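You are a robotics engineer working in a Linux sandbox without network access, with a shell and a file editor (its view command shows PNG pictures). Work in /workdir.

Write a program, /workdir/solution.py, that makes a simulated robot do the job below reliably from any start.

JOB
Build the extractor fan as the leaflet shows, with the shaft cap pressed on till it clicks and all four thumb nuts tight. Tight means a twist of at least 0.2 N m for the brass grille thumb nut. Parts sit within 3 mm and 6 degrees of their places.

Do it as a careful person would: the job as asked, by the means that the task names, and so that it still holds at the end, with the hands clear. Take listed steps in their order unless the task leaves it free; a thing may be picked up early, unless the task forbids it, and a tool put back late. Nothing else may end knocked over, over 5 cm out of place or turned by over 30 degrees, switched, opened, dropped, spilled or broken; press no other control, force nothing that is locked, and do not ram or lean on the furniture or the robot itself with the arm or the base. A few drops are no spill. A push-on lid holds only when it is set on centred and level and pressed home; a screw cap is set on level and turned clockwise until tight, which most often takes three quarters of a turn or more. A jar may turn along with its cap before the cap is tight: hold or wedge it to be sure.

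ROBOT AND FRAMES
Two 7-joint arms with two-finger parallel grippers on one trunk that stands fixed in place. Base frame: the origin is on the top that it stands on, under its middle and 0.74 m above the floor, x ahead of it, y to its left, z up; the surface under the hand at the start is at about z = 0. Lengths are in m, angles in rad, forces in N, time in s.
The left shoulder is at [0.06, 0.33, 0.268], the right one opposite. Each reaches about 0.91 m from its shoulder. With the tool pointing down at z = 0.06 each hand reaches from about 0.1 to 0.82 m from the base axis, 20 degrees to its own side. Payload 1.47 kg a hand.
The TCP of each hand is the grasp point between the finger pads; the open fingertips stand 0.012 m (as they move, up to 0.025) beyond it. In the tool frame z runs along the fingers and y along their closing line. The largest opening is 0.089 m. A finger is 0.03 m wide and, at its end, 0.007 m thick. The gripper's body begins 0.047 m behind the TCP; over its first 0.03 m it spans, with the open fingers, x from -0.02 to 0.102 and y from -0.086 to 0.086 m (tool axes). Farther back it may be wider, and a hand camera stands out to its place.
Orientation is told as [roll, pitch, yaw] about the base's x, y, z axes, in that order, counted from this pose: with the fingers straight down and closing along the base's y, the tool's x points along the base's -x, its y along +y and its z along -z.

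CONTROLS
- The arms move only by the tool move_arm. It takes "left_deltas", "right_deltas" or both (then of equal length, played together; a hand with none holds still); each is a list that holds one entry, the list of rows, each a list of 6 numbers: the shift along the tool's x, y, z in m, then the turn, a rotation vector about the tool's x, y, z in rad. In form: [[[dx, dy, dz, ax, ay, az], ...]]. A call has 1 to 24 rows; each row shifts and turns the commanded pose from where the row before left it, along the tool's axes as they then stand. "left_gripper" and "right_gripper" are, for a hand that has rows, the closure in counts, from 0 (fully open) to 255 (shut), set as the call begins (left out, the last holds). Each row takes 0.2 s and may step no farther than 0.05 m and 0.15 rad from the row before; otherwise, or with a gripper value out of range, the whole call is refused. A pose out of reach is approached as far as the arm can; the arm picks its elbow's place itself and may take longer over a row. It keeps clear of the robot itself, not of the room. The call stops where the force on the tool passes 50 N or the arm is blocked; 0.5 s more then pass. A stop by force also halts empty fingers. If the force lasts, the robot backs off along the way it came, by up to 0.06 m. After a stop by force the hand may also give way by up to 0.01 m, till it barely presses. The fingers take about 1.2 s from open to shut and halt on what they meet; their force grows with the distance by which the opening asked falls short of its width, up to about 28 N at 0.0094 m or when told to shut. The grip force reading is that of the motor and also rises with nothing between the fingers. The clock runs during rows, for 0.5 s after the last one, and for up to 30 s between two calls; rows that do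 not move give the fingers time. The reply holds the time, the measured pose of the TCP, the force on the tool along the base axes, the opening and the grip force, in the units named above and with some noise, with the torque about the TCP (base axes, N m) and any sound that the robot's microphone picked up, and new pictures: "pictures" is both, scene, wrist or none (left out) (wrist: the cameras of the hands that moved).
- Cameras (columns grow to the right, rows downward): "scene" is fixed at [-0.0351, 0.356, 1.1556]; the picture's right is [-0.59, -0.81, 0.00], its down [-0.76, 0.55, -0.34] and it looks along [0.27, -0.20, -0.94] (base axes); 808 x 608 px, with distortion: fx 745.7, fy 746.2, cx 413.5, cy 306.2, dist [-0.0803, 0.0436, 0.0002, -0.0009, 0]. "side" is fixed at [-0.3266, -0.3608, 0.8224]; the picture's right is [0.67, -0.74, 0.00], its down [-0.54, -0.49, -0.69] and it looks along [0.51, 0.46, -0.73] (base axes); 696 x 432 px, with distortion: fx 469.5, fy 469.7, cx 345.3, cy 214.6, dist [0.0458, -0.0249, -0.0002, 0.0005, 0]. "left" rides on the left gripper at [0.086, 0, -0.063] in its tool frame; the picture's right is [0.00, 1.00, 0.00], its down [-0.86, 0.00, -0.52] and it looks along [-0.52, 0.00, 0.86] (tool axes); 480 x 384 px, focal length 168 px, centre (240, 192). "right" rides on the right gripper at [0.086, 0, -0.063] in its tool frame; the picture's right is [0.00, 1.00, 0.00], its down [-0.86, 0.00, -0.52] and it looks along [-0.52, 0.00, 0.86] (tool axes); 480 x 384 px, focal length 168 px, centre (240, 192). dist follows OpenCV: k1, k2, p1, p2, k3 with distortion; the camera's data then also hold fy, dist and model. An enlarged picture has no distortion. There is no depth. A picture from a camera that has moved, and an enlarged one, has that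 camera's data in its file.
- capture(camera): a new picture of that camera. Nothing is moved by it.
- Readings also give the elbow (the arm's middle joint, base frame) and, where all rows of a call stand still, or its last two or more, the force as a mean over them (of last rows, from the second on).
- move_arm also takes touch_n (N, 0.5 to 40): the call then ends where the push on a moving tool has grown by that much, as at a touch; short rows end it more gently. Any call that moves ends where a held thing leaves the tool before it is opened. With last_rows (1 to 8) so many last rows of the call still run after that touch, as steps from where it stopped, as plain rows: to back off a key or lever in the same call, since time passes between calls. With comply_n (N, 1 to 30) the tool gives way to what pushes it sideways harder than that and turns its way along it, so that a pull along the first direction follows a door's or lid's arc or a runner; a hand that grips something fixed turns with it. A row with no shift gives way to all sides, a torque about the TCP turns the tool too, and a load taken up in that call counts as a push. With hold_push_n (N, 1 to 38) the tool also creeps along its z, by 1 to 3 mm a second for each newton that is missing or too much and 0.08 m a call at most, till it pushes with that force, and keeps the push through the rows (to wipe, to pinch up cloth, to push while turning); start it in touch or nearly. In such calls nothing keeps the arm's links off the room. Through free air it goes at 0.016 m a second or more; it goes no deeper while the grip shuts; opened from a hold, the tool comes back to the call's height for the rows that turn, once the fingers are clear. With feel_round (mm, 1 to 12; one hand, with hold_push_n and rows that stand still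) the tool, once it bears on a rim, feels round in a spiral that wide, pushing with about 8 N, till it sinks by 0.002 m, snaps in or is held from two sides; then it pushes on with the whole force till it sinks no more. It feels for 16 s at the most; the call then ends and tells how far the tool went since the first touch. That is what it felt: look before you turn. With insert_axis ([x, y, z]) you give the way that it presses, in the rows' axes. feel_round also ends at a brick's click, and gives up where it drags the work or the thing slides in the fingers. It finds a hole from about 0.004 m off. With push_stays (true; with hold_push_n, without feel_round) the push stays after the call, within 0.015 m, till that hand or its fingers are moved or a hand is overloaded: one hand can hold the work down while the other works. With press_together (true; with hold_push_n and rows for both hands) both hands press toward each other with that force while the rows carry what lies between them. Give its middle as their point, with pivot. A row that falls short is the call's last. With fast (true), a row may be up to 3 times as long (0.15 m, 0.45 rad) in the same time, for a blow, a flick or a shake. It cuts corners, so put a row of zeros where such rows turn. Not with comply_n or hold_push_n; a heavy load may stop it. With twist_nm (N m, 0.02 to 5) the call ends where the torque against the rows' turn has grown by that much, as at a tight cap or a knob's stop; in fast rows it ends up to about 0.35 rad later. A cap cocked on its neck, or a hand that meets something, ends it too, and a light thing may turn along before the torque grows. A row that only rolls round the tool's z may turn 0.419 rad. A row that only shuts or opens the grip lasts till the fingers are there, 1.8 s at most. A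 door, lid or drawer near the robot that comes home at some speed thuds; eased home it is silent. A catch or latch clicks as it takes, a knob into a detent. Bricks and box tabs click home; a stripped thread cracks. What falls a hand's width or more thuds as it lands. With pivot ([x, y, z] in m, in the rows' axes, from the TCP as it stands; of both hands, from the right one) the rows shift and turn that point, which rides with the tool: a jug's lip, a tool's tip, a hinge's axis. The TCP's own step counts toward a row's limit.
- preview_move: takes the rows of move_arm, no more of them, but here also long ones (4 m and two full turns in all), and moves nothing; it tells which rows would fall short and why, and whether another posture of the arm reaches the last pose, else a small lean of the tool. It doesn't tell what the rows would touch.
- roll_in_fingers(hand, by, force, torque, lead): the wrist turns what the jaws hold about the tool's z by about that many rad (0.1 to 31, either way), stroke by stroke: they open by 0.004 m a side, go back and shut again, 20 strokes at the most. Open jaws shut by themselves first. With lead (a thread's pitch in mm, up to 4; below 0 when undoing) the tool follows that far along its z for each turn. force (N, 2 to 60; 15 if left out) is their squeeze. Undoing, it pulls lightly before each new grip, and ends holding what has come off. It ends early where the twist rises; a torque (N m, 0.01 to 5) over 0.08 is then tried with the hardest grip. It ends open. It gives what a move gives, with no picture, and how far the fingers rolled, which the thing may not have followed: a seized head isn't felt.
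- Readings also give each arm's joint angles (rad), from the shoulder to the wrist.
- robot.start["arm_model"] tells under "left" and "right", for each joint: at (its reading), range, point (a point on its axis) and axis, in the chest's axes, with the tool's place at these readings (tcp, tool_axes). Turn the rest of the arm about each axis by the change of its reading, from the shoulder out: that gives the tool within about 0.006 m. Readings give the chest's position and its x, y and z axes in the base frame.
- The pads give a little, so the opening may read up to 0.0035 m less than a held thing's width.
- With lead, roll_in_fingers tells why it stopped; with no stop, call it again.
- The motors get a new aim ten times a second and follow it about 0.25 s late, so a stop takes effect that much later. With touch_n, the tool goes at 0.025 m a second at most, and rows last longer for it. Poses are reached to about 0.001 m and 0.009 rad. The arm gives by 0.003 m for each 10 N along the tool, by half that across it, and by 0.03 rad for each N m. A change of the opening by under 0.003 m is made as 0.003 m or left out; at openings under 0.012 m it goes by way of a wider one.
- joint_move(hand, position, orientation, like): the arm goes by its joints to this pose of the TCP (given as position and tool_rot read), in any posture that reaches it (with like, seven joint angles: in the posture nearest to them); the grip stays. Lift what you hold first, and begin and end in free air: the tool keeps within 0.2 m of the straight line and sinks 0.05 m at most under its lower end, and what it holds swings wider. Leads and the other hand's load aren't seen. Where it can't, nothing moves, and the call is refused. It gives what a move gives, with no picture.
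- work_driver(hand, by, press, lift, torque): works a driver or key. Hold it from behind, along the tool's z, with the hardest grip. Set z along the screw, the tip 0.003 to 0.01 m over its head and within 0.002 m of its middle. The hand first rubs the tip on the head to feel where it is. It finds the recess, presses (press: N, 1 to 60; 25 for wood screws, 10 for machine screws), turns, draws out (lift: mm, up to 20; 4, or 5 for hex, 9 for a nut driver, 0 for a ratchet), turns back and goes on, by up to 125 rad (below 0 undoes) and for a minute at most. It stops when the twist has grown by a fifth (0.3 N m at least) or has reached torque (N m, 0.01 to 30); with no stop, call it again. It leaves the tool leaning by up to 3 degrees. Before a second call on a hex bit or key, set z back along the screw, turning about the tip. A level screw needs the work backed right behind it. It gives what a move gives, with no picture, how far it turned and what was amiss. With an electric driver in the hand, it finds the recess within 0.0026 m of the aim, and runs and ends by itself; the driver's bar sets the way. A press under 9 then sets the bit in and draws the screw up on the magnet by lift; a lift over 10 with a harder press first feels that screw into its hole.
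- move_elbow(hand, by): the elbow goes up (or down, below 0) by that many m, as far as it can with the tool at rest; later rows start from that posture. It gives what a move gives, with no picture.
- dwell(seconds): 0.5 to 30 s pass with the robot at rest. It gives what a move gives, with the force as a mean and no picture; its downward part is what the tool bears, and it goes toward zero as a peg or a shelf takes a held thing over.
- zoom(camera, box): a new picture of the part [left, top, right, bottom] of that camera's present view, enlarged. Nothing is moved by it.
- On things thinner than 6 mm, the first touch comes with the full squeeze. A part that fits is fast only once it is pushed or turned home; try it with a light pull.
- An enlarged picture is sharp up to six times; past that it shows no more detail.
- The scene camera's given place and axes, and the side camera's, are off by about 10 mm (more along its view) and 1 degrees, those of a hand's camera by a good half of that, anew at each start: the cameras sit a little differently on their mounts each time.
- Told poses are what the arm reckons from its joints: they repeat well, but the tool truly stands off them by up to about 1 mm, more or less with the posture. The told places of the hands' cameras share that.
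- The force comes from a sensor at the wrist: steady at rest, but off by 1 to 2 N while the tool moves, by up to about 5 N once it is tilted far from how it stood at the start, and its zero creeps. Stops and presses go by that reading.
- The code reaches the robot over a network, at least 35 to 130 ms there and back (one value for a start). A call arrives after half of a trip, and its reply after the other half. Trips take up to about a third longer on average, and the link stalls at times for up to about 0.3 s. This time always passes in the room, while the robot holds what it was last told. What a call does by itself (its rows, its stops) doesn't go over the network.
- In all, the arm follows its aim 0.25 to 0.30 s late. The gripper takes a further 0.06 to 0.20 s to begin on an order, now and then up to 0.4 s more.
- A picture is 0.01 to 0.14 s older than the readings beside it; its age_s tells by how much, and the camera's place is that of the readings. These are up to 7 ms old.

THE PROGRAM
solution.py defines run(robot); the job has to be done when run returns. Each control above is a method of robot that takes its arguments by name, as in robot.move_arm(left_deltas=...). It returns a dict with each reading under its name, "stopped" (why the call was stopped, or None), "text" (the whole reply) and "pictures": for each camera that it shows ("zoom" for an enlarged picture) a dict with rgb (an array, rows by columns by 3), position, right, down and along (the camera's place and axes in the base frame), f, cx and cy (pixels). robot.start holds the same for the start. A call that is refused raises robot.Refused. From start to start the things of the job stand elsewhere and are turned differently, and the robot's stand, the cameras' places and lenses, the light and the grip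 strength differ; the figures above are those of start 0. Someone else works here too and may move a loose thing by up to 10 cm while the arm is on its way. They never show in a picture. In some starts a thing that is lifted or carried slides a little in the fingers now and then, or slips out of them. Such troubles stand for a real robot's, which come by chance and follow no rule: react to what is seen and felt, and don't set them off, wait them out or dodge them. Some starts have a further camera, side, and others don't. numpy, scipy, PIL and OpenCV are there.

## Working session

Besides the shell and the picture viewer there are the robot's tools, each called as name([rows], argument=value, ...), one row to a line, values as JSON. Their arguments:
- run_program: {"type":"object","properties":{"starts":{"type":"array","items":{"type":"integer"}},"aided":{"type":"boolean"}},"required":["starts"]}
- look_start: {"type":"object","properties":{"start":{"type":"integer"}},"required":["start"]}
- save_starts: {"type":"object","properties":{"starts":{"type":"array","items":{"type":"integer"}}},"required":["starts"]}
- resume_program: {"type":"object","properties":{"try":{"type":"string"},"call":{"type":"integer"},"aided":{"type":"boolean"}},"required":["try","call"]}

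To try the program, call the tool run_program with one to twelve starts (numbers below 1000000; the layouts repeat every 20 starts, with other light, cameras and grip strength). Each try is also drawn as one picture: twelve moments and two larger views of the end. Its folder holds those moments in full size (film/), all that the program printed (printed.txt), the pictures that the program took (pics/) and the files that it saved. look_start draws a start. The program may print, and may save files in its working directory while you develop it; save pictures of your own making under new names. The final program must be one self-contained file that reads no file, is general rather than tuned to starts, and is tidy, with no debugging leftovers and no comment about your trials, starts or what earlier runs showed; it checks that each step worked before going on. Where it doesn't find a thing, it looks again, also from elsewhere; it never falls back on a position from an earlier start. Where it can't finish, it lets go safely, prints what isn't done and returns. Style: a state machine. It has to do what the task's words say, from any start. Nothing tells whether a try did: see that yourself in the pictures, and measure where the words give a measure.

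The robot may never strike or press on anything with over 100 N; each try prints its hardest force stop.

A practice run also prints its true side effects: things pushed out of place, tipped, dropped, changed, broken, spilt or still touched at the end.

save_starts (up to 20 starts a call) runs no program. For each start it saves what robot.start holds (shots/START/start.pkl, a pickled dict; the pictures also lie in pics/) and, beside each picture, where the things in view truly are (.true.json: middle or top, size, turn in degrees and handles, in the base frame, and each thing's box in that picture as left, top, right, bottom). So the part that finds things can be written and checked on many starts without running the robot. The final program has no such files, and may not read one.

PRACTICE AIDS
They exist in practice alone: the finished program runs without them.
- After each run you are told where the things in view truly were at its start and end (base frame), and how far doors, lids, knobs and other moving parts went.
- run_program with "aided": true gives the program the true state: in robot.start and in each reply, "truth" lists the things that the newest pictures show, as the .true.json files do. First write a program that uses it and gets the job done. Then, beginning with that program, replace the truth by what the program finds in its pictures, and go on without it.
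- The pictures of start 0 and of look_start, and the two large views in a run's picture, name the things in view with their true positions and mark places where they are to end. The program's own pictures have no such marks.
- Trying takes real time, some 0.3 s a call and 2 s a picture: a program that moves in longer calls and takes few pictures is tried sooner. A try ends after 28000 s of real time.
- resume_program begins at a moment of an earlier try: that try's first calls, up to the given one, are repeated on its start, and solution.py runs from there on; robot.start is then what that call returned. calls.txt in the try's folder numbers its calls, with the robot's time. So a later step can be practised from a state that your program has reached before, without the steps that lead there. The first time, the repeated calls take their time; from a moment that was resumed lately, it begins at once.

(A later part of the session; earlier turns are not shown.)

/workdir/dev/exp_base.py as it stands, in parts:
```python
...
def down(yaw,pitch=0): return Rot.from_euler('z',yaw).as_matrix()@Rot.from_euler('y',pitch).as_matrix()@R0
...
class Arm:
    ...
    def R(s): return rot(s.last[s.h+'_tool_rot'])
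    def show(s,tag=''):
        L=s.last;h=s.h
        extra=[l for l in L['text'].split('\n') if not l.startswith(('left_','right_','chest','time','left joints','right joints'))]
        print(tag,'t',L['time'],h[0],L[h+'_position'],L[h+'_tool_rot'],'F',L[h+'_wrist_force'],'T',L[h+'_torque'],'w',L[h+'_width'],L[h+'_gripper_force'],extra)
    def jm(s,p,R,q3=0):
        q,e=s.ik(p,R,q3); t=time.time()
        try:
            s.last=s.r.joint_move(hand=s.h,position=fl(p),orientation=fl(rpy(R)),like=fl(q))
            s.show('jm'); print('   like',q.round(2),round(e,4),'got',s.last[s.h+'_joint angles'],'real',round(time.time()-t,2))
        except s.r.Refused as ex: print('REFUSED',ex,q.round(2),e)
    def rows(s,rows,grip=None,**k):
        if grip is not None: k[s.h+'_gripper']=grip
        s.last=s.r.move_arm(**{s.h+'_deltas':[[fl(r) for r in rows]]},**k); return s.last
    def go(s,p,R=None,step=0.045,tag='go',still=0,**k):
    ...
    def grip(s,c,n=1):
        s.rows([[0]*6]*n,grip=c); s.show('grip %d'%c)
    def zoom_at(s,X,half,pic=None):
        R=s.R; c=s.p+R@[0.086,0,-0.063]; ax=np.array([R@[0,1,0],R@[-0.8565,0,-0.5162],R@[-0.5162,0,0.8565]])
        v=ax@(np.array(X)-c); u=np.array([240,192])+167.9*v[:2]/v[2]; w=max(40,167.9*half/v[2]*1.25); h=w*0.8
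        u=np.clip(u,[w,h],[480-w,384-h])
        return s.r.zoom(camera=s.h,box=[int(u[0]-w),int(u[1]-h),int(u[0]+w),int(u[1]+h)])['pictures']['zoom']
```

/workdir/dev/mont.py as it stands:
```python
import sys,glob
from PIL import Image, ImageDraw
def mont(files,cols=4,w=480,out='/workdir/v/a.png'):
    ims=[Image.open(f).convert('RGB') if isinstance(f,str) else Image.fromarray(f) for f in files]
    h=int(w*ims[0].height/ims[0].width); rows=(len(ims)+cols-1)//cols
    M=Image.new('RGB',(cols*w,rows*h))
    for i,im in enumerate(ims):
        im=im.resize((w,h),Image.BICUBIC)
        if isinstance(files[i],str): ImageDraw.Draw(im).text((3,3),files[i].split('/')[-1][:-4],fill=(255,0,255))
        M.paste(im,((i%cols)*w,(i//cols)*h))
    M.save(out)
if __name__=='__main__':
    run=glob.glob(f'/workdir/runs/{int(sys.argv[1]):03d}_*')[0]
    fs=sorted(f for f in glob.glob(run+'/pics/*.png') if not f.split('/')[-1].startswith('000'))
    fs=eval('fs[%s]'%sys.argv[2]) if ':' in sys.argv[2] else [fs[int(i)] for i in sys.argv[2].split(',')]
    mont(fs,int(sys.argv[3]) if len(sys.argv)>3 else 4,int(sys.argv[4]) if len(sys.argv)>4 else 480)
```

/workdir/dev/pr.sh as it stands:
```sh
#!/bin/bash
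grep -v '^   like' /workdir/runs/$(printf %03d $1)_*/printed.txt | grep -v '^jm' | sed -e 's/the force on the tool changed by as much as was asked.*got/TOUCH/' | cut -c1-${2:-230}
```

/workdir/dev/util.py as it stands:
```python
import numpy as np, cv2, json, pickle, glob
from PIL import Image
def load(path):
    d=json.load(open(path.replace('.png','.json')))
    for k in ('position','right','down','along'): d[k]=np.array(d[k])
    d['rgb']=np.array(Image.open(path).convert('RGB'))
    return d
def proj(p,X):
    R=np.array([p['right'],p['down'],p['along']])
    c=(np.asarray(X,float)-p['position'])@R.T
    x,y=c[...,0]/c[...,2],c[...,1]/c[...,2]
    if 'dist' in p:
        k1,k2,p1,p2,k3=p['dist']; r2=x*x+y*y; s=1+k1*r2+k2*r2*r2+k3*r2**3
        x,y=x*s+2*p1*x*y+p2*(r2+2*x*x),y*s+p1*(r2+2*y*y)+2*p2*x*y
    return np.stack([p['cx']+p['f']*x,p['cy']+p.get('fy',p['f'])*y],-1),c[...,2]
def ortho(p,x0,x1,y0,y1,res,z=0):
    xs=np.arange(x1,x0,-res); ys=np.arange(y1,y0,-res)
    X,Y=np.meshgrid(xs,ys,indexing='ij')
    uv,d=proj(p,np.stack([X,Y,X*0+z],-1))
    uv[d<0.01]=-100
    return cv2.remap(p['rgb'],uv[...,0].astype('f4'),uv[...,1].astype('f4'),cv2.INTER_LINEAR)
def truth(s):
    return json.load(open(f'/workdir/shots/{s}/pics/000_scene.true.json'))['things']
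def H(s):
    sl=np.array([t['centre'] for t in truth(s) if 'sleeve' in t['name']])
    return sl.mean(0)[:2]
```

```bash
cd /workdir && cat dev/e4.py; bash dev/pr.sh 7 200 | tail -70; cat dev/armfit.py
```

```text
def cnt(w): return int(round(255*(1-w/0.0888)))
def run(robot):
    L=Arm(robot,'left'); Rr=Arm(robot,'right')
    H=np.array([0.33,-0.04,0.0]); log=[]
    def tr(name=''):
        T=robot.capture(camera='scene')['truth']
        if name: print('   TRUTH',[(t['centre'],t['yaw'],t['tilt'],t['foot_top_z']) for t in T if name in t['name']])
        return T
    def snap(A,tag,half=0.02,dz=0.02):
        log.append((tag,A.h,A.p,A.R,A.last[A.h+'_width'],A.zoom_at(A.p+A.R[:,2]*dz,half)))
    def pick(A,xy,z,yaw,w,tag,half=0.02):
        p=np.array([xy[0],xy[1],z])
        A.jm([p[0],p[1],0.22],down(yaw)); A.rows([[0]*6],grip=cnt(w+0.016))
        A.go(p+[0,0,0.03],down(yaw),tag=None); A.go(p,down(yaw),touch_n=5,tag='down'); A.grip(255)
        snap(A,tag+' gripped',half)
        A.go([p[0],p[1],0.24],tag='lift'); snap(A,tag+' lifted',half)
    def put(A,xy,z0,z1,yaw,w,tag,half=0.02,touch=6,release=True):
        p=np.array([xy[0],xy[1],z0])
        A.jm([p[0],p[1],0.24],down(yaw)); A.go(p+[0,0,0.012],down(yaw),tag='above'); snap(A,tag+' above',half)
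        A.rows([[0,0,(A.p[2]-z1)/4,0,0,0]]*4,touch_n=touch); A.show('PUT '+tag); snap(A,tag+' in',half)
        if release:
            A.grip(cnt(w+0.012)); A.go([p[0],p[1],0.24],tag='up')
    S=[H+[a*0.058,b*0.058,0] for a,b in((-1,1),(1,1),(1,-1),(-1,-1))]
    def where(name,near):
        T=[t for t in tr() if name in t['name']]
        return min(T,key=lambda t:np.hypot(t['centre'][0]-near[0],t['centre'][1]-near[1]))
    Rr.jm([0.46,-0.19,0.2],down(-1.57)); Rr.grip(cnt(0.034)); Rr.go([0.46,-0.19,0.065],down(-1.57)); Rr.go([0.46,-0.19,0.04],touch_n=2,step=0.003,tag='blades'); z=Rr.p[2]+0.002; Rr.go([0.46,-0.19,0.2])
    pick(Rr,[0.46,-0.19],z,-1.57,0.026,'imp',0.055)
    put(Rr,H,0.12+z-0.009+0.004,0.10,-1.57,0.026,'imp',0.055); tr('impeller')
    Rr.go(H+[0,0,0.19]); snap(Rr,'imp on',0.03,0.07); Rr.go(H+[0,0,0.24])
    pick(Rr,[0.278,-0.462],0.028,-3.14,0.018,'cap')
    put(Rr,H,0.12+0.028+0.004,0.12,-1.57,0.018,'cap',touch=4,release=False); tr('cap')
    for i in range(8):
        Rr.rows([[0,0,0.0015,0,0,0]]); Rr.show('press')
        if Rr.last['right_wrist_force'][2]>36: break
    snap(Rr,'cap pressed'); tr('cap')
    Rr.rows([[0,0,-0.004,0,0,0]]); Rr.show('back')
    Rr.grip(cnt(0.03)); Rr.go(H+[0,0,0.19]); snap(Rr,'cap on',0.03,0.07); Rr.go(H+[0,0,0.26]); tr('cap')
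    def sleeve(A,xy,yaw,s,yaw2):
        p=np.array([xy[0],xy[1],0.009+0.047+0.025])
        A.jm([p[0],p[1],0.22],down(yaw)); A.rows([[0]*6],grip=cnt(0.03))
        A.go(p+[0,0,0.03],down(yaw),tag=None); A.go(p,down(yaw),touch_n=5,tag='down'); A.grip(255)
        snap(A,'sleeve gripped',0.04,0.03); A.go([p[0],p[1],0.26],tag='lift')
        p=S[s]+[0,0,0.151+0.072+0.006]
        A.jm(p+[0,0,0.03],down(yaw2)); A.go(p,down(yaw2),tag='above'); snap(A,'sleeve above',0.045,0.04)
        A.rows([[0,0,(A.p[2]-0.125)/4,0,0,0]]*4,touch_n=6); A.show('PUT sleeve'); snap(A,'sleeve in',0.04,0.03)
        A.grip(cnt(0.026)); A.go([p[0],p[1],0.26],tag='up'); tr('sleeve')
    sleeve(Rr,[0.31,-0.27],-1.57,2,-1.57); sleeve(Rr,[0.24,-0.27],-3.14,3,-1.57)
    Rr.jm([0.35,-0.33,0.25],down(-2.5))
    sleeve(L,[0.31,0.19],1.57,1,1.57); sleeve(L,[0.24,0.19],3.14,0,1.57)
    L.jm([0.35,0.3,0.25],down(2.5))
    pick(Rr,[0.449,-0.372],0.009+0.006+0.025,np.radians(12-90),0.033,'grille',0.1)
    put(Rr,H,0.151+0.031+0.006,0.15,-1.57,0.033,'grille',0.1); tr('grille')
    Rr.go(H+[0,0,0.24]); snap(Rr,'grille on',0.1,0.09)
    pick(Rr,[0.305,-0.309],0.009+0.005+0.025,-3.14,0.026,'nut')
    Rr.jm([0.35,-0.15,0.3],down(-3.14))
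    L.jm([0.35,0.15,0.3],down(4.71,-1.0)); log.append(('nut side','left',L.p,L.R,0,L.zoom_at(Rr.p-[0,0,0.025],0.03))); L.jm([0.35,0.3,0.25],down(2.5))
    put(Rr,S[2],0.151+0.03+0.004,0.16,-1.57,0.026,'nut',touch=4,release=False); tr('nut')
    pickle.dump(log,open('log.pkl','wb'))
   TRUTH [([0.331, -0.039, 0.127], -90.0, 1, [0.113, 0.141])]
go t 184.7 r [0.3293, -0.0397, 0.1896] [-0.002, -0.002, -1.571] F [-0.1, 0.4, 0.4] T [-0.06, -0.01, -0.01] w 0.038 0.1 []
go t 185.9 r [0.3298, -0.0405, 0.2399] [0.0, 0.0, -1.571] F [0.2, 0.1, 0.2] T [-0.03, 0.03, -0.01] w 0.038 0.1 []
down t 193.3 r [0.2784, -0.4626, 0.0279] [0.0, 0.004, -3.14] F [0.3, 0.3, 0.4] T [-0.05, 0.04, 0.0] w 0.034 0.0 []
grip 255 t 195.0 r [0.2783, -0.4624, 0.0278] [0.0, 0.004, -3.14] F [0.4, 0.4, 0.3] T [-0.06, 0.05, -0.01] w 0.0182 27.9 []
lift t 196.8 r [0.2777, -0.4613, 0.2392] [0.0, 0.004, -3.14] F [0.5, 0.6, 0.7] T [-0.1, 0.07, 0.0] w 0.0182 27.8 []
above t 200.7 r [0.3306, -0.0397, 0.1666] [0.0, 0.002, -1.564] F [-1.0, -1.4, 7.3] T [-0.1, 0.12, 0.0] w 0.0175 28.4 []
PUT cap t 201.9 r [0.3303, -0.0393, 0.166] [-0.002, 0.002, -1.564] F [0.2, 0.4, 0.4] T [-0.07, 0.02, -0.02] w 0.0182 27.7 ["stopped in row 1 (right hand): TOUCH"]
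   TRUTH [([0.331, -0.039, 0.146], -29.0, 3, [0.138, 0.154])]
press t 203.2 r [0.3306, -0.0401, 0.1658] [-0.002, 0.002, -1.564] F [-0.7, -0.1, 2.5] T [-0.12, 0.03, 0.0] w 0.0182 28.1 []
press t 204.1 r [0.3306, -0.0401, 0.1658] [-0.002, 0.002, -1.564] F [-1.3, -0.8, 5.1] T [-0.16, 0.06, -0.01] w 0.0182 28.1 []
press t 205.0 r [0.3306, -0.04, 0.1658] [-0.002, 0.0, -1.564] F [-2.7, -2.4, 9.3] T [-0.22, 0.13, -0.01] w 0.0182 27.5 []
press t 205.9 r [0.3307, -0.0399, 0.1658] [-0.002, 0.0, -1.564] F [-3.4, -3.2, 11.3] T [-0.24, 0.17, -0.01] w 0.0182 27.6 []
press t 206.8 r [0.3307, -0.0391, 0.1656] [0.0, 0.002, -1.565] F [-2.7, -2.9, 13.9] T [-0.24, 0.13, -0.01] w 0.0175 27.7 []
press t 207.8 r [0.331, -0.0385, 0.1654] [-0.002, 0.004, -1.564] F [-4.3, -2.3, 15.5] T [-0.18, 0.23, -0.01] w 0.0182 27.7 []
press t 208.7 r [0.3309, -0.0384, 0.1653] [0.002, 0.005, -1.564] F [-3.3, -1.5, 16.5] T [-0.18, 0.19, -0.02] w 0.0182 28.1 []
press t 209.6 r [0.3314, -0.0373, 0.1644] [0.002, 0.009, -1.564] F [-3.9, -1.1, 18.8] T [-0.16, 0.19, -0.02] w 0.0182 27.8 []
   TRUTH [([0.331, -0.037, 0.145], -28.0, 9, [0.136, 0.154])]
back t 210.8 r [0.3313, -0.0374, 0.1642] [0.004, 0.01, -1.564] F [-1.0, 2.0, 10.3] T [-0.01, 0.1, -0.01] w 0.0182 27.9 []
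grip 169 t 212.5 r [0.3312, -0.0375, 0.1641] [0.004, 0.01, -1.564] F [0.3, 0.5, 0.3] T [-0.07, 0.04, -0.01] w 0.0297 0.0 []
go t 213.4 r [0.329, -0.042, 0.1852] [0.005, 0.003, -1.564] F [0.5, 0.6, 0.6] T [-0.09, 0.06, -0.01] w 0.0297 0.0 []
go t 214.7 r [0.3296, -0.0407, 0.2593] [0.003, 0.001, -1.564] F [0.1, 0.4, 0.2] T [-0.06, 0.01, -0.01] w 0.0297 0.1 []
   TRUTH [([0.331, -0.037, 0.145], -28.0, 8, [0.136, 0.154])]
down t 220.7 r [0.3099, -0.2698, 0.0816] [-0.002, 0.0, -1.569] F [0.3, 0.3, 0.5] T [-0.05, 0.04, 0.01] w 0.0297 0.0 []
grip 255 t 222.2 r [0.3096, -0.2699, 0.0817] [-0.002, 0.0, -1.569] F [0.2, 0.6, 0.3] T [-0.08, 0.01, 0.0] w 0.0129 27.9 []
lift t 223.8 r [0.3094, -0.2707, 0.2598] [-0.002, 0.0, -1.571] F [0.4, 0.7, 0.6] T [-0.11, 0.05, 0.0] w 0.0129 28.0 []
above t 226.4 r [0.3878, -0.0986, 0.2294] [0.002, -0.003, -1.569] F [-0.4, 0.4, 0.0] T [-0.06, -0.06, 0.01] w 0.0129 27.9 []
PUT sleeve t 231.5 r [0.3879, -0.0985, 0.1334] [0.0, -0.003, -1.569] F [-0.3, 0.8, 1.0] T [-0.08, 0.04, -0.01] w 0.0129 27.9 ["stopped in row 4 (right hand): TOUCH"]
grip 180 t 233.0 r [0.388, -0.0985, 0.1333] [0.0, -0.003, -1.569] F [0.1, 0.4, 0.1] T [-0.07, 0.02, -0.01] w 0.0261 0.1 []
up t 234.3 r [0.3875, -0.0984, 0.2597] [0.002, -0.002, -1.571] F [0.3, 0.3, -0.3] T [-0.05, 0.05, 0.0] w 0.0261 0.0 []
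   TRUTH [([0.31, 0.19, 0.045], -90.0, 0, [0.009, 0.081]), ([0.24, 0.19, 0.045], -90.0, 0, [0.009, 0.081]), ([0.388, -0.098, 0.097], -90.0, 0, [0.061, 0.133]), ([0.24, -0.27, 0.045], -90.0, 0, [0.009,
down t 241.7 r [0.2405, -0.2699, 0.081] [-0.002, 0.002, -3.136] F [0.0, 0.3, 0.3] T [-0.04, -0.01, 0.0] w 0.03 0.1 []
grip 255 t 243.4 r [0.2406, -0.2698, 0.0812] [0.0, 0.002, -3.136] F [0.0, 0.4, 0.5] T [-0.06, -0.02, -0.01] w 0.0129 28.0 []
lift t 245.1 r [0.2402, -0.2694, 0.2601] [0.0, 0.004, -3.136] F [0.2, 0.3, 0.1] T [-0.04, 0.02, -0.01] w 0.0129 27.6 []
above t 248.4 r [0.2723, -0.0982, 0.2288] [-0.005, 0.002, -1.571] F [0.3, 0.4, 0.1] T [-0.07, 0.04, 0.0] w 0.0129 27.8 []
PUT sleeve t 253.4 r [0.2723, -0.0978, 0.1254] [-0.005, 0.002, -1.571] F [0.2, 0.4, 0.7] T [-0.08, 0.05, -0.01] w 0.0129 27.7 []
grip 180 t 254.9 r [0.2723, -0.0978, 0.1253] [-0.005, 0.002, -1.571] F [0.2, 0.4, 0.3] T [-0.05, 0.03, -0.01] w 0.0261 0.1 []
up t 256.2 r [0.2717, -0.098, 0.2602] [-0.004, 0.003, -1.571] F [0.4, 0.8, 0.4] T [-0.12, 0.05, -0.01] w 0.0261 0.0 []
   TRUTH [([0.31, 0.19, 0.045], -90.0, 0, [0.009, 0.081]), ([0.24, 0.19, 0.045], -90.0, 0, [0.009, 0.081]), ([0.388, -0.097, 0.097], -90.0, 0, [0.061, 0.133]), ([0.272, -0.097, 0.097], 0.0, 0, [0.061,
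down t 265.8 l [0.3098, 0.1904, 0.0812] [0.0, 0.001, 1.571] F [0.2, 0.3, 0.4] T [-0.05, 0.02, 0.01] w 0.0304 0.1 []
grip 255 t 267.3 l [0.3098, 0.1905, 0.0811] [0.0, 0.001, 1.571] F [0.2, 0.4, 0.5] T [-0.06, 0.03, 0.0] w 0.0129 27.6 []
lift t 268.9 l [0.3094, 0.189, 0.26] [-0.002, -0.002, 1.571] F [0.3, 0.5, 0.3] T [-0.08, 0.04, 0.0] w 0.0129 27.7 []
above t 271.6 l [0.3879, 0.019, 0.2281] [0.0, -0.002, 1.571] F [0.0, 0.6, 0.2] T [-0.09, 0.0, 0.0] w 0.0129 28.0 []
PUT sleeve t 276.6 l [0.3879, 0.018, 0.133] [0.0, -0.002, 1.571] F [0.2, 0.8, 1.3] T [-0.05, 0.03, 0.01] w 0.0129 27.6 ["stopped in row 4 (left hand): TOUCH"]
grip 180 t 278.1 l [0.3879, 0.0181, 0.1329] [0.0, -0.002, 1.571] F [0.2, 0.4, 0.4] T [-0.07, 0.03, 0.01] w 0.0261 0.1 []
up t 279.4 l [0.387, 0.0186, 0.2604] [0.0, 0.004, 1.569] F [0.0, 0.5, 0.4] T [-0.07, 0.01, -0.01] w 0.0261 0.1 []
   TRUTH [([0.388, 0.018, 0.097], -89.0, 0, [0.061, 0.133]), ([0.24, 0.19, 0.045], -90.0, 0, [0.009, 0.081]), ([0.388, -0.097, 0.097], -90.0, 0, [0.061, 0.133]), ([0.272, -0.097, 0.097], 0.0, 0, [0.06
down t 286.8 l [0.2402, 0.1899, 0.0805] [0.002, 0.001, 3.135] F [0.4, 0.6, 0.5] T [-0.1, 0.04, -0.01] w 0.03 0.1 []
grip 255 t 288.3 l [0.2403, 0.1898, 0.0806] [0.002, 0.001, 3.133] F [0.3, 0.5, 0.4] T [-0.1, 0.02, 0.0] w 0.0129 27.7 []
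lift t 290.0 l [0.2397, 0.1904, 0.2604] [0.002, 0.001, 3.133] F [0.2, 0.5, 0.3] T [-0.08, 0.03, 0.0] w 0.0129 27.9 []
above t 293.2 l [0.2725, 0.0185, 0.2289] [0.0, -0.005, 1.566] F [0.1, 0.7, 0.3] T [-0.11, 0.03, 0.01] w 0.0129 28.3 []
PUT sleeve t 298.3 l [0.2724, 0.0187, 0.1324] [0.0, -0.005, 1.566] F [-0.2, 0.3, 1.2] T [-0.12, 0.04, 0.01] w 0.0129 28.3 ["stopped in row 4 (left hand): TOUCH"]
grip 180 t 299.6 l [0.2723, 0.0187, 0.1323] [0.0, -0.005, 1.566] F [0.1, 0.7, 0.4] T [-0.1, 0.02, 0.01] w 0.0261 0.2 []
up t 301.7 l [0.2721, 0.0183, 0.2602] [0.0, -0.005, 1.566] F [0.2, 0.6, 0.2] T [-0.1, 0.03, 0.01] w 0.0261 0.0 []
   TRUTH [([0.388, 0.018, 0.097], -89.0, 0, [0.061, 0.133]), ([0.272, 0.019, 0.097], -180.0, 0, [0.061, 0.133]), ([0.388, -0.098, 0.097], -90.0, 0, [0.061, 0.133]), ([0.272, -0.097, 0.097], 0.0, 0, [0
down t 311.1 r [0.4492, -0.372, 0.0396] [-0.004, -0.004, -1.365] F [0.2, 0.6, 0.4] T [-0.08, 0.04, -0.01] w 0.0488 0.0 []
grip 255 t 312.7 r [0.4494, -0.3722, 0.0399] [-0.004, -0.002, -1.364] F [0.3, 0.7, 0.2] T [-0.1, 0.05, 0.0] w 0.034 27.6 []
lift t 314.5 r [0.4484, -0.3726, 0.2399] [-0.002, 0.0, -1.364] F [0.6, 0.7, -0.8] T [-0.1, 0.08, -0.01] w 0.034 28.2 []
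above t 317.8 r [0.33, -0.0407, 0.2005] [0.002, 0.002, -1.576] F [0.1, 0.7, -0.9] T [-0.11, 0.02, -0.02] w 0.034 28.1 []
PUT grille t 320.2 r [0.3304, -0.0406, 0.1691] [0.002, 0.002, -1.575] F [0.0, 1.4, 0.5] T [-0.12, 0.09, 0.03] w 0.034 27.9 ["stopped in row 4 (right hand): TOUCH"]
grip 126 t 321.7 r [0.3305, -0.0406, 0.169] [0.002, 0.002, -1.575] F [0.3, 0.7, 0.5] T [-0.1, 0.06, -0.02] w 0.0452 0.0 []
up t 322.8 r [0.3302, -0.0398, 0.2409] [0.002, 0.001, -1.573] F [0.3, 0.8, -0.1] T [-0.12, 0.04, -0.01] w 0.0452 0.1 []
   TRUTH [([0.331, -0.041, 0.148], 0.0, 0, [0.138, 0.159]), ([0.181, 0.309, 0.007], 122.0, 0, [0.0, 0.014]), ([0.228, 0.314, 0.016], 81.0, 0, [0.009, 0.023]), ([0.305, -0.309, 0.016], -141.0, 0, [0.00
go t 323.9 r [0.3301, -0.0396, 0.2394] [0.001, 0.002, -1.574] F [0.2, 0.7, 0.1] T [-0.1, 0.02, -0.01] w 0.0452 0.1 []
down t 330.8 r [0.3047, -0.3089, 0.0396] [0.002, 0.005, -3.133] F [0.4, 0.8, 0.4] T [-0.12, 0.07, 0.0] w 0.0419 0.0 []
grip 255 t 332.3 r [0.3058, -0.3089, 0.0394] [0.002, 0.005, -3.133] F [0.7, 1.0, 0.1] T [-0.14, 0.07, -0.01] w 0.0251 27.9 []
lift t 334.1 r [0.304, -0.3091, 0.2395] [0.002, 0.005, -3.133] F [0.7, 0.8, -0.1] T [-0.12, 0.11, -0.02] w 0.0251 28.4 []
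above t 345.2 r [0.3877, -0.0979, 0.1972] [0.002, -0.002, -1.571] F [0.6, 0.2, -0.7] T [-0.05, 0.1, 0.0] w 0.0251 27.7 []
PUT nut t 347.3 r [0.3879, -0.0982, 0.1745] [0.002, 0.0, -1.571] F [0.9, 1.0, 0.7] T [-0.12, 0.08, 0.01] w 0.0251 27.6 ["stopped in row 4 (right hand): TOUCH"]
   TRUTH [([0.181, 0.309, 0.007], 122.0, 0, [0.0, 0.014]), ([0.228, 0.314, 0.016], 81.0, 0, [0.009, 0.023]), ([0.388, -0.098, 0.151], -51.0, 0, [0.144, 0.158])]
import sys; sys.path.insert(0,'/workdir/dev')
from util import *
from scipy.spatial.transform import Rotation as Rot
def caps(m,chest,sign):
    P=np.array(m['point'])+chest; A=np.array(m['axis'],float)
    A[[0,2,4,6]]*=sign
    A[[1,3,5]]*=sign
    S=P[1]; up=A[2]; lat=A[1]; E=P[3]; el=A[3]; W=P[4]; fa=A[4]; wl=A[5]; F=P[6]; tz=A[6]
    tcp=np.array(m['tcp'])+chest
    T=np.array(m['tool_axes'])
    Z=np.array([0,0,1.])
    C=[]
    C.append((S-0.268*Z,S,0.048))
    C.append((S,S+0.085*lat,0.05))
    C.append((S+0.085*lat,S+0.075*lat+0.09*up,0.045))
    C.append((S+0.075*lat+0.09*up,S+0.16*up,0.045))
    C.append((S+0.16*up,E+0.0*el,0.046))
    C.append((E,E-0.085*el,0.046))
    K=W-0.25*fa
    C.append((E-0.08*el,K-0.05*el,0.045))
    C.append((K-0.05*el,W-0.21*fa,0.045))
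    C.append((W-0.21*fa,W-0.14*fa,0.042))
    C.append((W-0.14*fa,W-0.05*fa-0.065*wl,0.03))
    C.append((W-0.05*fa-0.065*wl,W-0.06*wl,0.035))
    C.append((W-0.06*wl,W+0.01*wl,0.04))
    C.append((F-0.13*tz,F,0.04))
    C.append((F,tcp-0.08*tz,0.038))
    C.append((tcp-0.07*tz+0.086*T[:,0],tcp-0.07*tz+0.086*T[:,0],0.02))
    C.append((tcp-0.13*tz-0.06*T[:,0],tcp-0.13*tz-0.06*T[:,0],0.025))
    return C,P,A
def draw(s,c,scale=1.3):
    d=pickle.load(open(f'/workdir/shots/{s}/start.pkl','rb')); p=d['pictures'][c]
    im=cv2.resize(p['rgb'],None,fx=scale,fy=scale,interpolation=cv2.INTER_CUBIC)
    for h,sg in(('left',-1),('right',1)):
        C,P,A=caps(d['arm_model'][h],np.array(d['chest position']),sg)
        for a,b,r in C:
            M=np.zeros(im.shape[:2],'u1')
            for t in np.linspace(0,1,15):
                uv,z=proj(p,a+(b-a)*t)
                if z>0.1 and abs(uv).max()<2000: cv2.circle(M,tuple((uv*scale).astype(int).tolist()),int(r/z*p['f']*scale),255,-1)
            cs,_=cv2.findContours(M,0,1); cv2.drawContours(im,cs,-1,(255,0,0),1)
    return im
if __name__=='__main__':
    ims=[draw(s,'side') for s in eval(sys.argv[1])]
    Image.fromarray(np.vstack([np.hstack(ims[:2]),np.hstack(ims[2:])])).save('/workdir/v/a.png')
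    d=pickle.load(open(f'/workdir/shots/0/start.pkl','rb'))
    for h in('left','right'):
        m=d['arm_model'][h]; P=np.array(m['point']); print(np.linalg.norm(np.diff(np.vstack([P,m['tcp']]),axis=0),axis=1))
```

```bash
cd /workdir && cat > dev/common.py <<'E'
def cnt(w): return int(round(255*(1-w/0.0888)))
class X:
    def __init__(s,robot):
        s.robot=robot; s.L=Arm(robot,'left'); s.R=Arm(robot,'right'); s.log=[]
        s.H=np.array([0.33,-0.04,0.0]); s.S=[s.H+[a*0.058,b*0.058,0] for a,b in((-1,1),(1,1),(1,-1),(-1,-1))]
    def tr(s,name=''):
        T=s.robot.capture(camera='scene')['truth']
        if name: print('   TRUTH',[(t['centre'],t['yaw'],t['tilt'],t['foot_top_z']) for t in T if name in t['name']])
        return T
    def snap(s,A,tag,half=0.02,dz=0.02):
        s.log.append((tag,A.h,A.p,A.R,A.last[A.h+'_width'],A.zoom_at(A.p+A.R[:,2]*dz,half)))
    def pick(s,A,xy,z,yaw,w,tag,half=0.02,c=255):
        p=np.array([xy[0],xy[1],z])
        A.jm([p[0],p[1],0.22],down(yaw)); A.rows([[0]*6],grip=cnt(w+0.016))
        A.go(p+[0,0,0.03],down(yaw),tag=None); A.go(p,down(yaw),touch_n=5,tag='down'); A.grip(c)
        A.go([p[0],p[1],0.24],tag='lift'); s.snap(A,tag+' lifted',half)
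    def save(s): pickle.dump(s.log,open('log.pkl','wb'))
E
cat > dev/e6.py <<'E'
def run(robot):
    x=X(robot); L,Rr,H=x.L,x.R,x.H
    x.tr('motor')
    z=0.051
    x.pick(Rr,[0.46,-0.19],z,-1.57,0.026,'imp',0.02); x.tr('imp')
    Rr.jm(H+[0.0005,0.0003,0.24],down(-1.57)); Rr.go(H+[0.0005,0.0003,0.165],down(-1.57)); x.tr('imp')
    for i in range(9):
        Rr.rows([[0,0,0.001,0,0,0],[0]*6,[0]*6]); Rr.show('press')
    x.tr('imp'); x.tr('motor'); x.snap(Rr,'in',0.02)
    Rr.grip(cnt(0.04)); x.tr('imp'); x.snap(Rr,'let go',0.02)
    Rr.go(H+[0.001,0.001,0.18],down(-1.57)); Rr.grip(cnt(0.011)); x.snap(Rr,'let go',0.02,0.04)
    Rr.go(H+[0.001,0.001,0.15],down(-1.57),touch_n=2,step=0.003,tag='touch')
    for i in range(24):
        Rr.rows([[0,0,0.002,0,0,0],[0]*6,[0]*6]); Rr.show('press')
        if Rr.last['right_wrist_force'][2]>36: break
    x.tr('imp'); x.tr('motor')
    Rr.go(H+[0,0,0.19],down(-1.57)); x.snap(Rr,'imp on',0.03,0.07); x.tr('imp')
    x.save()
E
cat dev/exp_base.py dev/common.py dev/e6.py > solution.py
```

```text
(no output)
```

resume_program(try="006_start3", call=109, aided=true)

```text
start 3: the program ran to its end; ended at 226 s after 60 calls; force stops 0; side effects: none; picture: runs/009_start3/film.png
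truly, at the start (base frame, m): red draft flap middle [0.455, 0.12, 0.02], turned -90.0 degrees; fan motor middle [0.512, 0.323, 0.047], turned 27.0 degrees; yellow impeller middle [0.46, -0.19, 0.022], turned -90.0 degrees; white fan grille middle [0.449, -0.372, 0.019], turned 12.0 degrees; rubber grommet middle [0.515, -0.021, 0.015], turned 113.0 degrees; cream spacer sleeve middle [0.31, 0.19, 0.045], turned -90.0 degrees; rubber grommet middle [0.137, 0.129, 0.006], turned -180.0 degrees; cream spacer sleeve middle [0.24, 0.19, 0.045], turned -90.0 degrees; rubber grommet middle [0.348, -0.165, 0.015], turned -161.0 degrees; cream spacer sleeve middle [0.31, -0.27, 0.045], turned -90.0 degrees; rubber grommet middle [0.213, -0.211, 0.015], turned -52.0 degrees; cream spacer sleeve middle [0.24, -0.27, 0.045], turned -90.0 degrees; green shaft cap middle [0.278, -0.462, 0.008], turned -125.0 degrees; brass grille thumb nut middle [0.181, 0.309, 0.007], turned 122.0 degrees; brass grille thumb nut middle [0.228, 0.314, 0.016], turned 81.0 degrees; brass grille thumb nut middle [0.305, -0.309, 0.016], turned -141.0 degrees
truly, at the end (base frame, m): red draft flap middle [0.331, -0.039, 0.03], turned -90.0 degrees; fan motor middle [0.331, -0.038, 0.083], turned 0.0 degrees; yellow impeller middle [0.331, -0.038, 0.1], turned -90.0 degrees; white fan grille middle [0.449, -0.372, 0.019], turned 12.0 degrees; rubber grommet middle [0.388, 0.019, 0.051], turned -159.0 degrees; cream spacer sleeve middle [0.31, 0.19, 0.045], turned -90.0 degrees; rubber grommet middle [0.272, 0.019, 0.051], turned 72.0 degrees; cream spacer sleeve middle [0.24, 0.19, 0.045], turned -90.0 degrees; rubber grommet middle [0.388, -0.097, 0.051], turned -142.0 degrees; cream spacer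 sleeve middle [0.31, -0.27, 0.045], turned -90.0 degrees; rubber grommet middle [0.271, -0.215, 0.015], turned -22.0 degrees; cream spacer sleeve middle [0.24, -0.27, 0.045], turned -90.0 degrees; green shaft cap middle [0.278, -0.462, 0.008], turned -125.0 degrees; brass grille thumb nut middle [0.181, 0.309, 0.007], turned 122.0 degrees; brass grille thumb nut middle [0.228, 0.314, 0.016], turned 81.0 degrees; brass grille thumb nut middle [0.141, -0.399, 0.007], turned -2.0 degrees
] w 0.0112 0.2 []
press t 202.0 r [0.3315, -0.0385, 0.1612] [0.002, 0.0, -1.569] F [-3.8, -4.4, 17.5] T [-0.33, 0.21, -0.01] w 0.0112 0.8 []
press t 203.3 r [0.3316, -0.0388, 0.1594] [0.003, 0.002, -1.569] F [-4.2, -5.4, 18.2] T [-0.27, 0.2, 0.0] w 0.0112 0.6 []
press t 204.6 r [0.3318, -0.0385, 0.1579] [0.002, 0.0, -1.571] F [-4.3, -6.2, 18.9] T [-0.41, 0.26, -0.01] w 0.0112 1.1 []
press t 205.9 r [0.3317, -0.0389, 0.1552] [0.002, 0.0, -1.571] F [-4.1, -6.3, 18.7] T [-0.39, 0.25, 0.0] w 0.0112 0.7 []
press t 207.2 r [0.3318, -0.0386, 0.1536] [0.002, 0.0, -1.571] F [-4.6, -6.4, 18.7] T [-0.38, 0.2, -0.01] w 0.0112 0.8 []
press t 208.6 r [0.3318, -0.0387, 0.1516] [0.002, 0.0, -1.571] F [-4.7, -6.5, 18.8] T [-0.39, 0.19, 0.0] w 0.0116 1.8 []
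press t 209.9 r [0.3316, -0.0386, 0.1495] [0.002, 0.0, -1.571] F [-4.6, -6.6, 18.9] T [-0.4, 0.23, 0.0] w 0.0116 1.5 []
press t 211.2 r [0.3317, -0.0387, 0.1474] [0.002, 0.0, -1.571] F [-4.3, -6.7, 18.9] T [-0.35, 0.26, 0.0] w 0.0116 1.2 []
press t 212.5 r [0.3316, -0.0388, 0.1451] [0.002, 0.0, -1.571] F [-4.0, -6.6, 18.7] T [-0.27, 0.23, 0.0] w 0.0116 1.1 []
press t 213.8 r [0.3319, -0.0386, 0.143] [0.002, 0.002, -1.571] F [-4.2, -6.5, 18.8] T [-0.28, 0.19, 0.0] w 0.0116 1.2 []
press t 215.1 r [0.3317, -0.0385, 0.1415] [0.003, 0.003, -1.569] F [-4.1, -4.8, 18.4] T [-0.23, 0.23, 0.0] w 0.0112 0.8 []
press t 216.4 r [0.3317, -0.0386, 0.1393] [0.003, 0.003, -1.569] F [-3.7, -4.7, 18.1] T [-0.24, 0.27, 0.0] w 0.0112 0.9 []
press t 217.7 r [0.3317, -0.0385, 0.1382] [0.002, 0.003, -1.569] F [-4.0, -5.2, 19.2] T [-0.21, 0.29, 0.01] w 0.0112 0.8 []
press t 219.1 r [0.3319, -0.0384, 0.1382] [0.002, 0.003, -1.569] F [-5.5, -7.0, 24.4] T [-0.3, 0.38, 0.02] w 0.0116 1.7 []
press t 220.3 r [0.3321, -0.0384, 0.1381] [0.0, 0.003, -1.569] F [-7.1, -9.0, 28.8] T [-0.31, 0.43, 0.02] w 0.0119 2.8 []
press t 222.2 r [0.3333, -0.0382, 0.1379] [0.0, 0.003, -1.569] F [-5.9, -9.9, 32.6] T [-0.41, 0.47, 0.01] w 0.0119 1.6 []
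press t 224.1 r [0.3317, -0.0382, 0.1379] [0.002, 0.002, -1.567] F [-10.8, -12.1, 37.6] T [-0.51, 0.43, 0.01] w 0.0089 5.4 []
   TRUTH [([0.332, -0.038, 0.1], -90.0, 0, [0.087, 0.113])]
   TRUTH [([0.331, -0.038, 0.082], 0.0, 0, [0.045, 0.12])]
go t 225.6 r [0.3296, -0.0402, 0.1453] [0.002, -0.002, -1.571] F [0.0, 0.2, 0.2] T [-0.04, 0.0, -0.01] w 0.0116 0.1 ['stopped in row 2 (right hand): the held thing left the tool; the commanded pose is now the measured one']
   TRUTH [([0.331, -0.038, 0.1], -90.0, 0, [0.087, 0.113])]
```

```bash
cd /workdir && bash dev/pr.sh 9 230 | head -42; python3 dev/mont.py 9 : 4 420
```

```text
   TRUTH [([0.331, -0.039, 0.083], 0.0, 0, [0.045, 0.12])]
down t 165.1 r [0.4609, -0.1889, 0.0511] [-0.002, 0.0, -1.569] F [0.2, 0.4, 0.1] T [-0.06, 0.04, 0.0] w 0.0419 0.1 []
grip 255 t 166.6 r [0.4608, -0.189, 0.051] [-0.002, 0.0, -1.571] F [0.1, 0.4, 0.3] T [-0.06, 0.03, 0.0] w 0.0261 28.0 []
lift t 168.3 r [0.4592, -0.1904, 0.2399] [-0.004, 0.0, -1.571] F [0.1, 0.2, 0.1] T [-0.03, 0.02, 0.0] w 0.0261 28.2 []
   TRUTH [([0.46, -0.191, 0.211], -90.0, 0, [0.198, 0.224])]
go t 172.8 r [0.3306, -0.0382, 0.1656] [-0.002, 0.0, -1.569] F [-0.1, 0.5, 0.3] T [-0.08, -0.02, 0.0] w 0.0261 27.7 []
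   TRUTH [([0.331, -0.039, 0.137], -90.0, 0, [0.124, 0.15])]
press t 174.3 r [0.3305, -0.0384, 0.1646] [-0.002, 0.0, -1.571] F [0.2, 0.6, 0.0] T [-0.1, 0.02, 0.0] w 0.0261 27.9 []
press t 175.6 r [0.3305, -0.0384, 0.1636] [-0.002, 0.0, -1.571] F [0.2, 0.4, -0.2] T [-0.07, 0.01, -0.01] w 0.0261 28.8 []
press t 176.9 r [0.3308, -0.0383, 0.1624] [-0.002, 0.0, -1.571] F [0.1, 0.4, -0.3] T [-0.06, 0.01, 0.0] w 0.0261 27.5 []
press t 178.2 r [0.3306, -0.0384, 0.1615] [-0.002, 0.0, -1.571] F [0.1, 0.4, -0.1] T [-0.07, 0.02, -0.01] w 0.0261 28.0 []
press t 179.5 r [0.3305, -0.0385, 0.1603] [-0.002, 0.0, -1.571] F [0.1, 0.7, 0.1] T [-0.09, 0.0, 0.0] w 0.0261 27.4 []
press t 180.8 r [0.3304, -0.0385, 0.1603] [-0.002, 0.0, -1.571] F [0.1, 0.6, -0.1] T [-0.08, 0.0, -0.01] w 0.0261 27.8 []
press t 182.2 r [0.3305, -0.0384, 0.1603] [-0.002, -0.002, -1.571] F [-0.7, 0.0, 2.7] T [-0.13, 0.01, -0.01] w 0.0261 28.3 []
press t 183.5 r [0.3309, -0.0382, 0.1598] [-0.002, -0.002, -1.571] F [-1.2, -0.6, 4.1] T [-0.14, 0.02, -0.01] w 0.0261 27.9 []
press t 184.8 r [0.3311, -0.038, 0.1593] [-0.002, -0.002, -1.571] F [-1.7, -1.2, 5.7] T [-0.17, 0.03, -0.01] w 0.0261 27.4 []
   TRUTH [([0.331, -0.039, 0.13], -90.0, 0, [0.117, 0.143])]
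   TRUTH [([0.331, -0.039, 0.083], 0.0, 0, [0.045, 0.12])]
grip 140 t 187.0 r [0.3311, -0.038, 0.1592] [-0.002, -0.002, -1.571] F [-0.1, 0.7, 0.1] T [-0.1, -0.02, 0.0] w 0.0399 0.1 []
   TRUTH [([0.331, -0.039, 0.13], -90.0, 0, [0.117, 0.143])]
go t 188.2 r [0.3304, -0.0397, 0.1773] [0.002, 0.002, -1.569] F [-0.1, 0.4, 0.1] T [-0.06, 0.0, -0.01] w 0.0399 0.0 []
grip 223 t 189.7 r [0.3307, -0.0393, 0.1778] [0.002, 0.002, -1.569] F [0.0, 0.3, 0.4] T [-0.05, 0.0, 0.0] w 0.0109 0.0 []
touch t 191.6 r [0.3309, -0.0389, 0.1681] [0.002, 0.002, -1.569] F [0.0, 0.1, 0.4] T [0.01, 0.01, 0.0] w 0.0109 0.0 ["stopped in row 5 (right hand): TOUCH"]
press t 192.9 r [0.331, -0.0389, 0.1681] [0.002, 0.002, -1.569] F [-0.9, -1.0, 4.2] T [-0.06, 0.06, -0.01] w 0.0112 0.4 []
press t 194.2 r [0.3312, -0.0385, 0.1678] [0.002, 0.002, -1.569] F [-2.1, -2.1, 7.8] T [-0.09, 0.13, -0.01] w 0.0112 0.7 []
press t 195.5 r [0.3312, -0.0384, 0.167] [0.003, 0.002, -1.571] F [-1.2, -2.4, 9.6] T [-0.14, 0.12, 0.0] w 0.0112 0.7 []
press t 196.8 r [0.3316, -0.0388, 0.1659] [0.0, 0.002, -1.569] F [-3.0, -2.7, 12.1] T [-0.2, 0.18, 0.0] w 0.0112 0.9 []
press t 198.1 r [0.3315, -0.0383, 0.1655] [0.002, 0.002, -1.571] F [-2.0, -3.4, 13.3] T [-0.21, 0.21, 0.0] w 0.0112 0.7 []
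press t 199.4 r [0.3315, -0.0387, 0.1641] [0.003, 0.002, -1.569] F [-2.5, -3.8, 15.4] T [-0.25, 0.2, 0.0] w 0.0112 0.6 []
press t 200.7 r [0.3314, -0.0388, 0.1632] [0.003, 0.002, -1.569] F [-3.3, -4.5, 17.6] T [-0.27, 0.22, 0.0] w 0.0112 0.2 []
press t 202.0 r [0.3315, -0.0385, 0.1612] [0.002, 0.0, -1.569] F [-3.8, -4.4, 17.5] T [-0.33, 0.21, -0.01] w 0.0112 0.8 []
press t 203.3 r [0.3316, -0.0388, 0.1594] [0.003, 0.002, -1.569] F [-4.2, -5.4, 18.2] T [-0.27, 0.2, 0.0] w 0.0112 0.6 []
press t 204.6 r [0.3318, -0.0385, 0.1579] [0.002, 0.0, -1.571] F [-4.3, -6.2, 18.9] T [-0.41, 0.26, -0.01] w 0.0112 1.1 []
press t 205.9 r [0.3317, -0.0389, 0.1552] [0.002, 0.0, -1.571] F [-4.1, -6.3, 18.7] T [-0.39, 0.25, 0.0] w 0.0112 0.7 []
press t 207.2 r [0.3318, -0.0386, 0.1536] [0.002, 0.0, -1.571] F [-4.6, -6.4, 18.7] T [-0.38, 0.2, -0.01] w 0.0112 0.8 []
press t 208.6 r [0.3318, -0.0387, 0.1516] [0.002, 0.0, -1.571] F [-4.7, -6.5, 18.8] T [-0.39, 0.19, 0.0] w 0.0116 1.8 []
press t 209.9 r [0.3316, -0.0386, 0.1495] [0.002, 0.0, -1.571] F [-4.6, -6.6, 18.9] T [-0.4, 0.23, 0.0] w 0.0116 1.5 []
press t 211.2 r [0.3317, -0.0387, 0.1474] [0.002, 0.0, -1.571] F [-4.3, -6.7, 18.9] T [-0.35, 0.26, 0.0] w 0.0116 1.2 []
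press t 212.5 r [0.3316, -0.0388, 0.1451] [0.002, 0.0, -1.571] F [-4.0, -6.6, 18.7] T [-0.27, 0.23, 0.0] w 0.0116 1.1 []
press t 213.8 r [0.3319, -0.0386, 0.143] [0.002, 0.002, -1.571] F [-4.2, -6.5, 18.8] T [-0.28, 0.19, 0.0] w 0.0116 1.2 []
press t 215.1 r [0.3317, -0.0385, 0.1415] [0.003, 0.003, -1.569] F [-4.1, -4.8, 18.4] T [-0.23, 0.23, 0.0] w 0.0112 0.8 []
press t 216.4 r [0.3317, -0.0386, 0.1393] [0.003, 0.003, -1.569] F [-3.7, -4.7, 18.1] T [-0.24, 0.27, 0.0] w 0.0112 0.9 []
```

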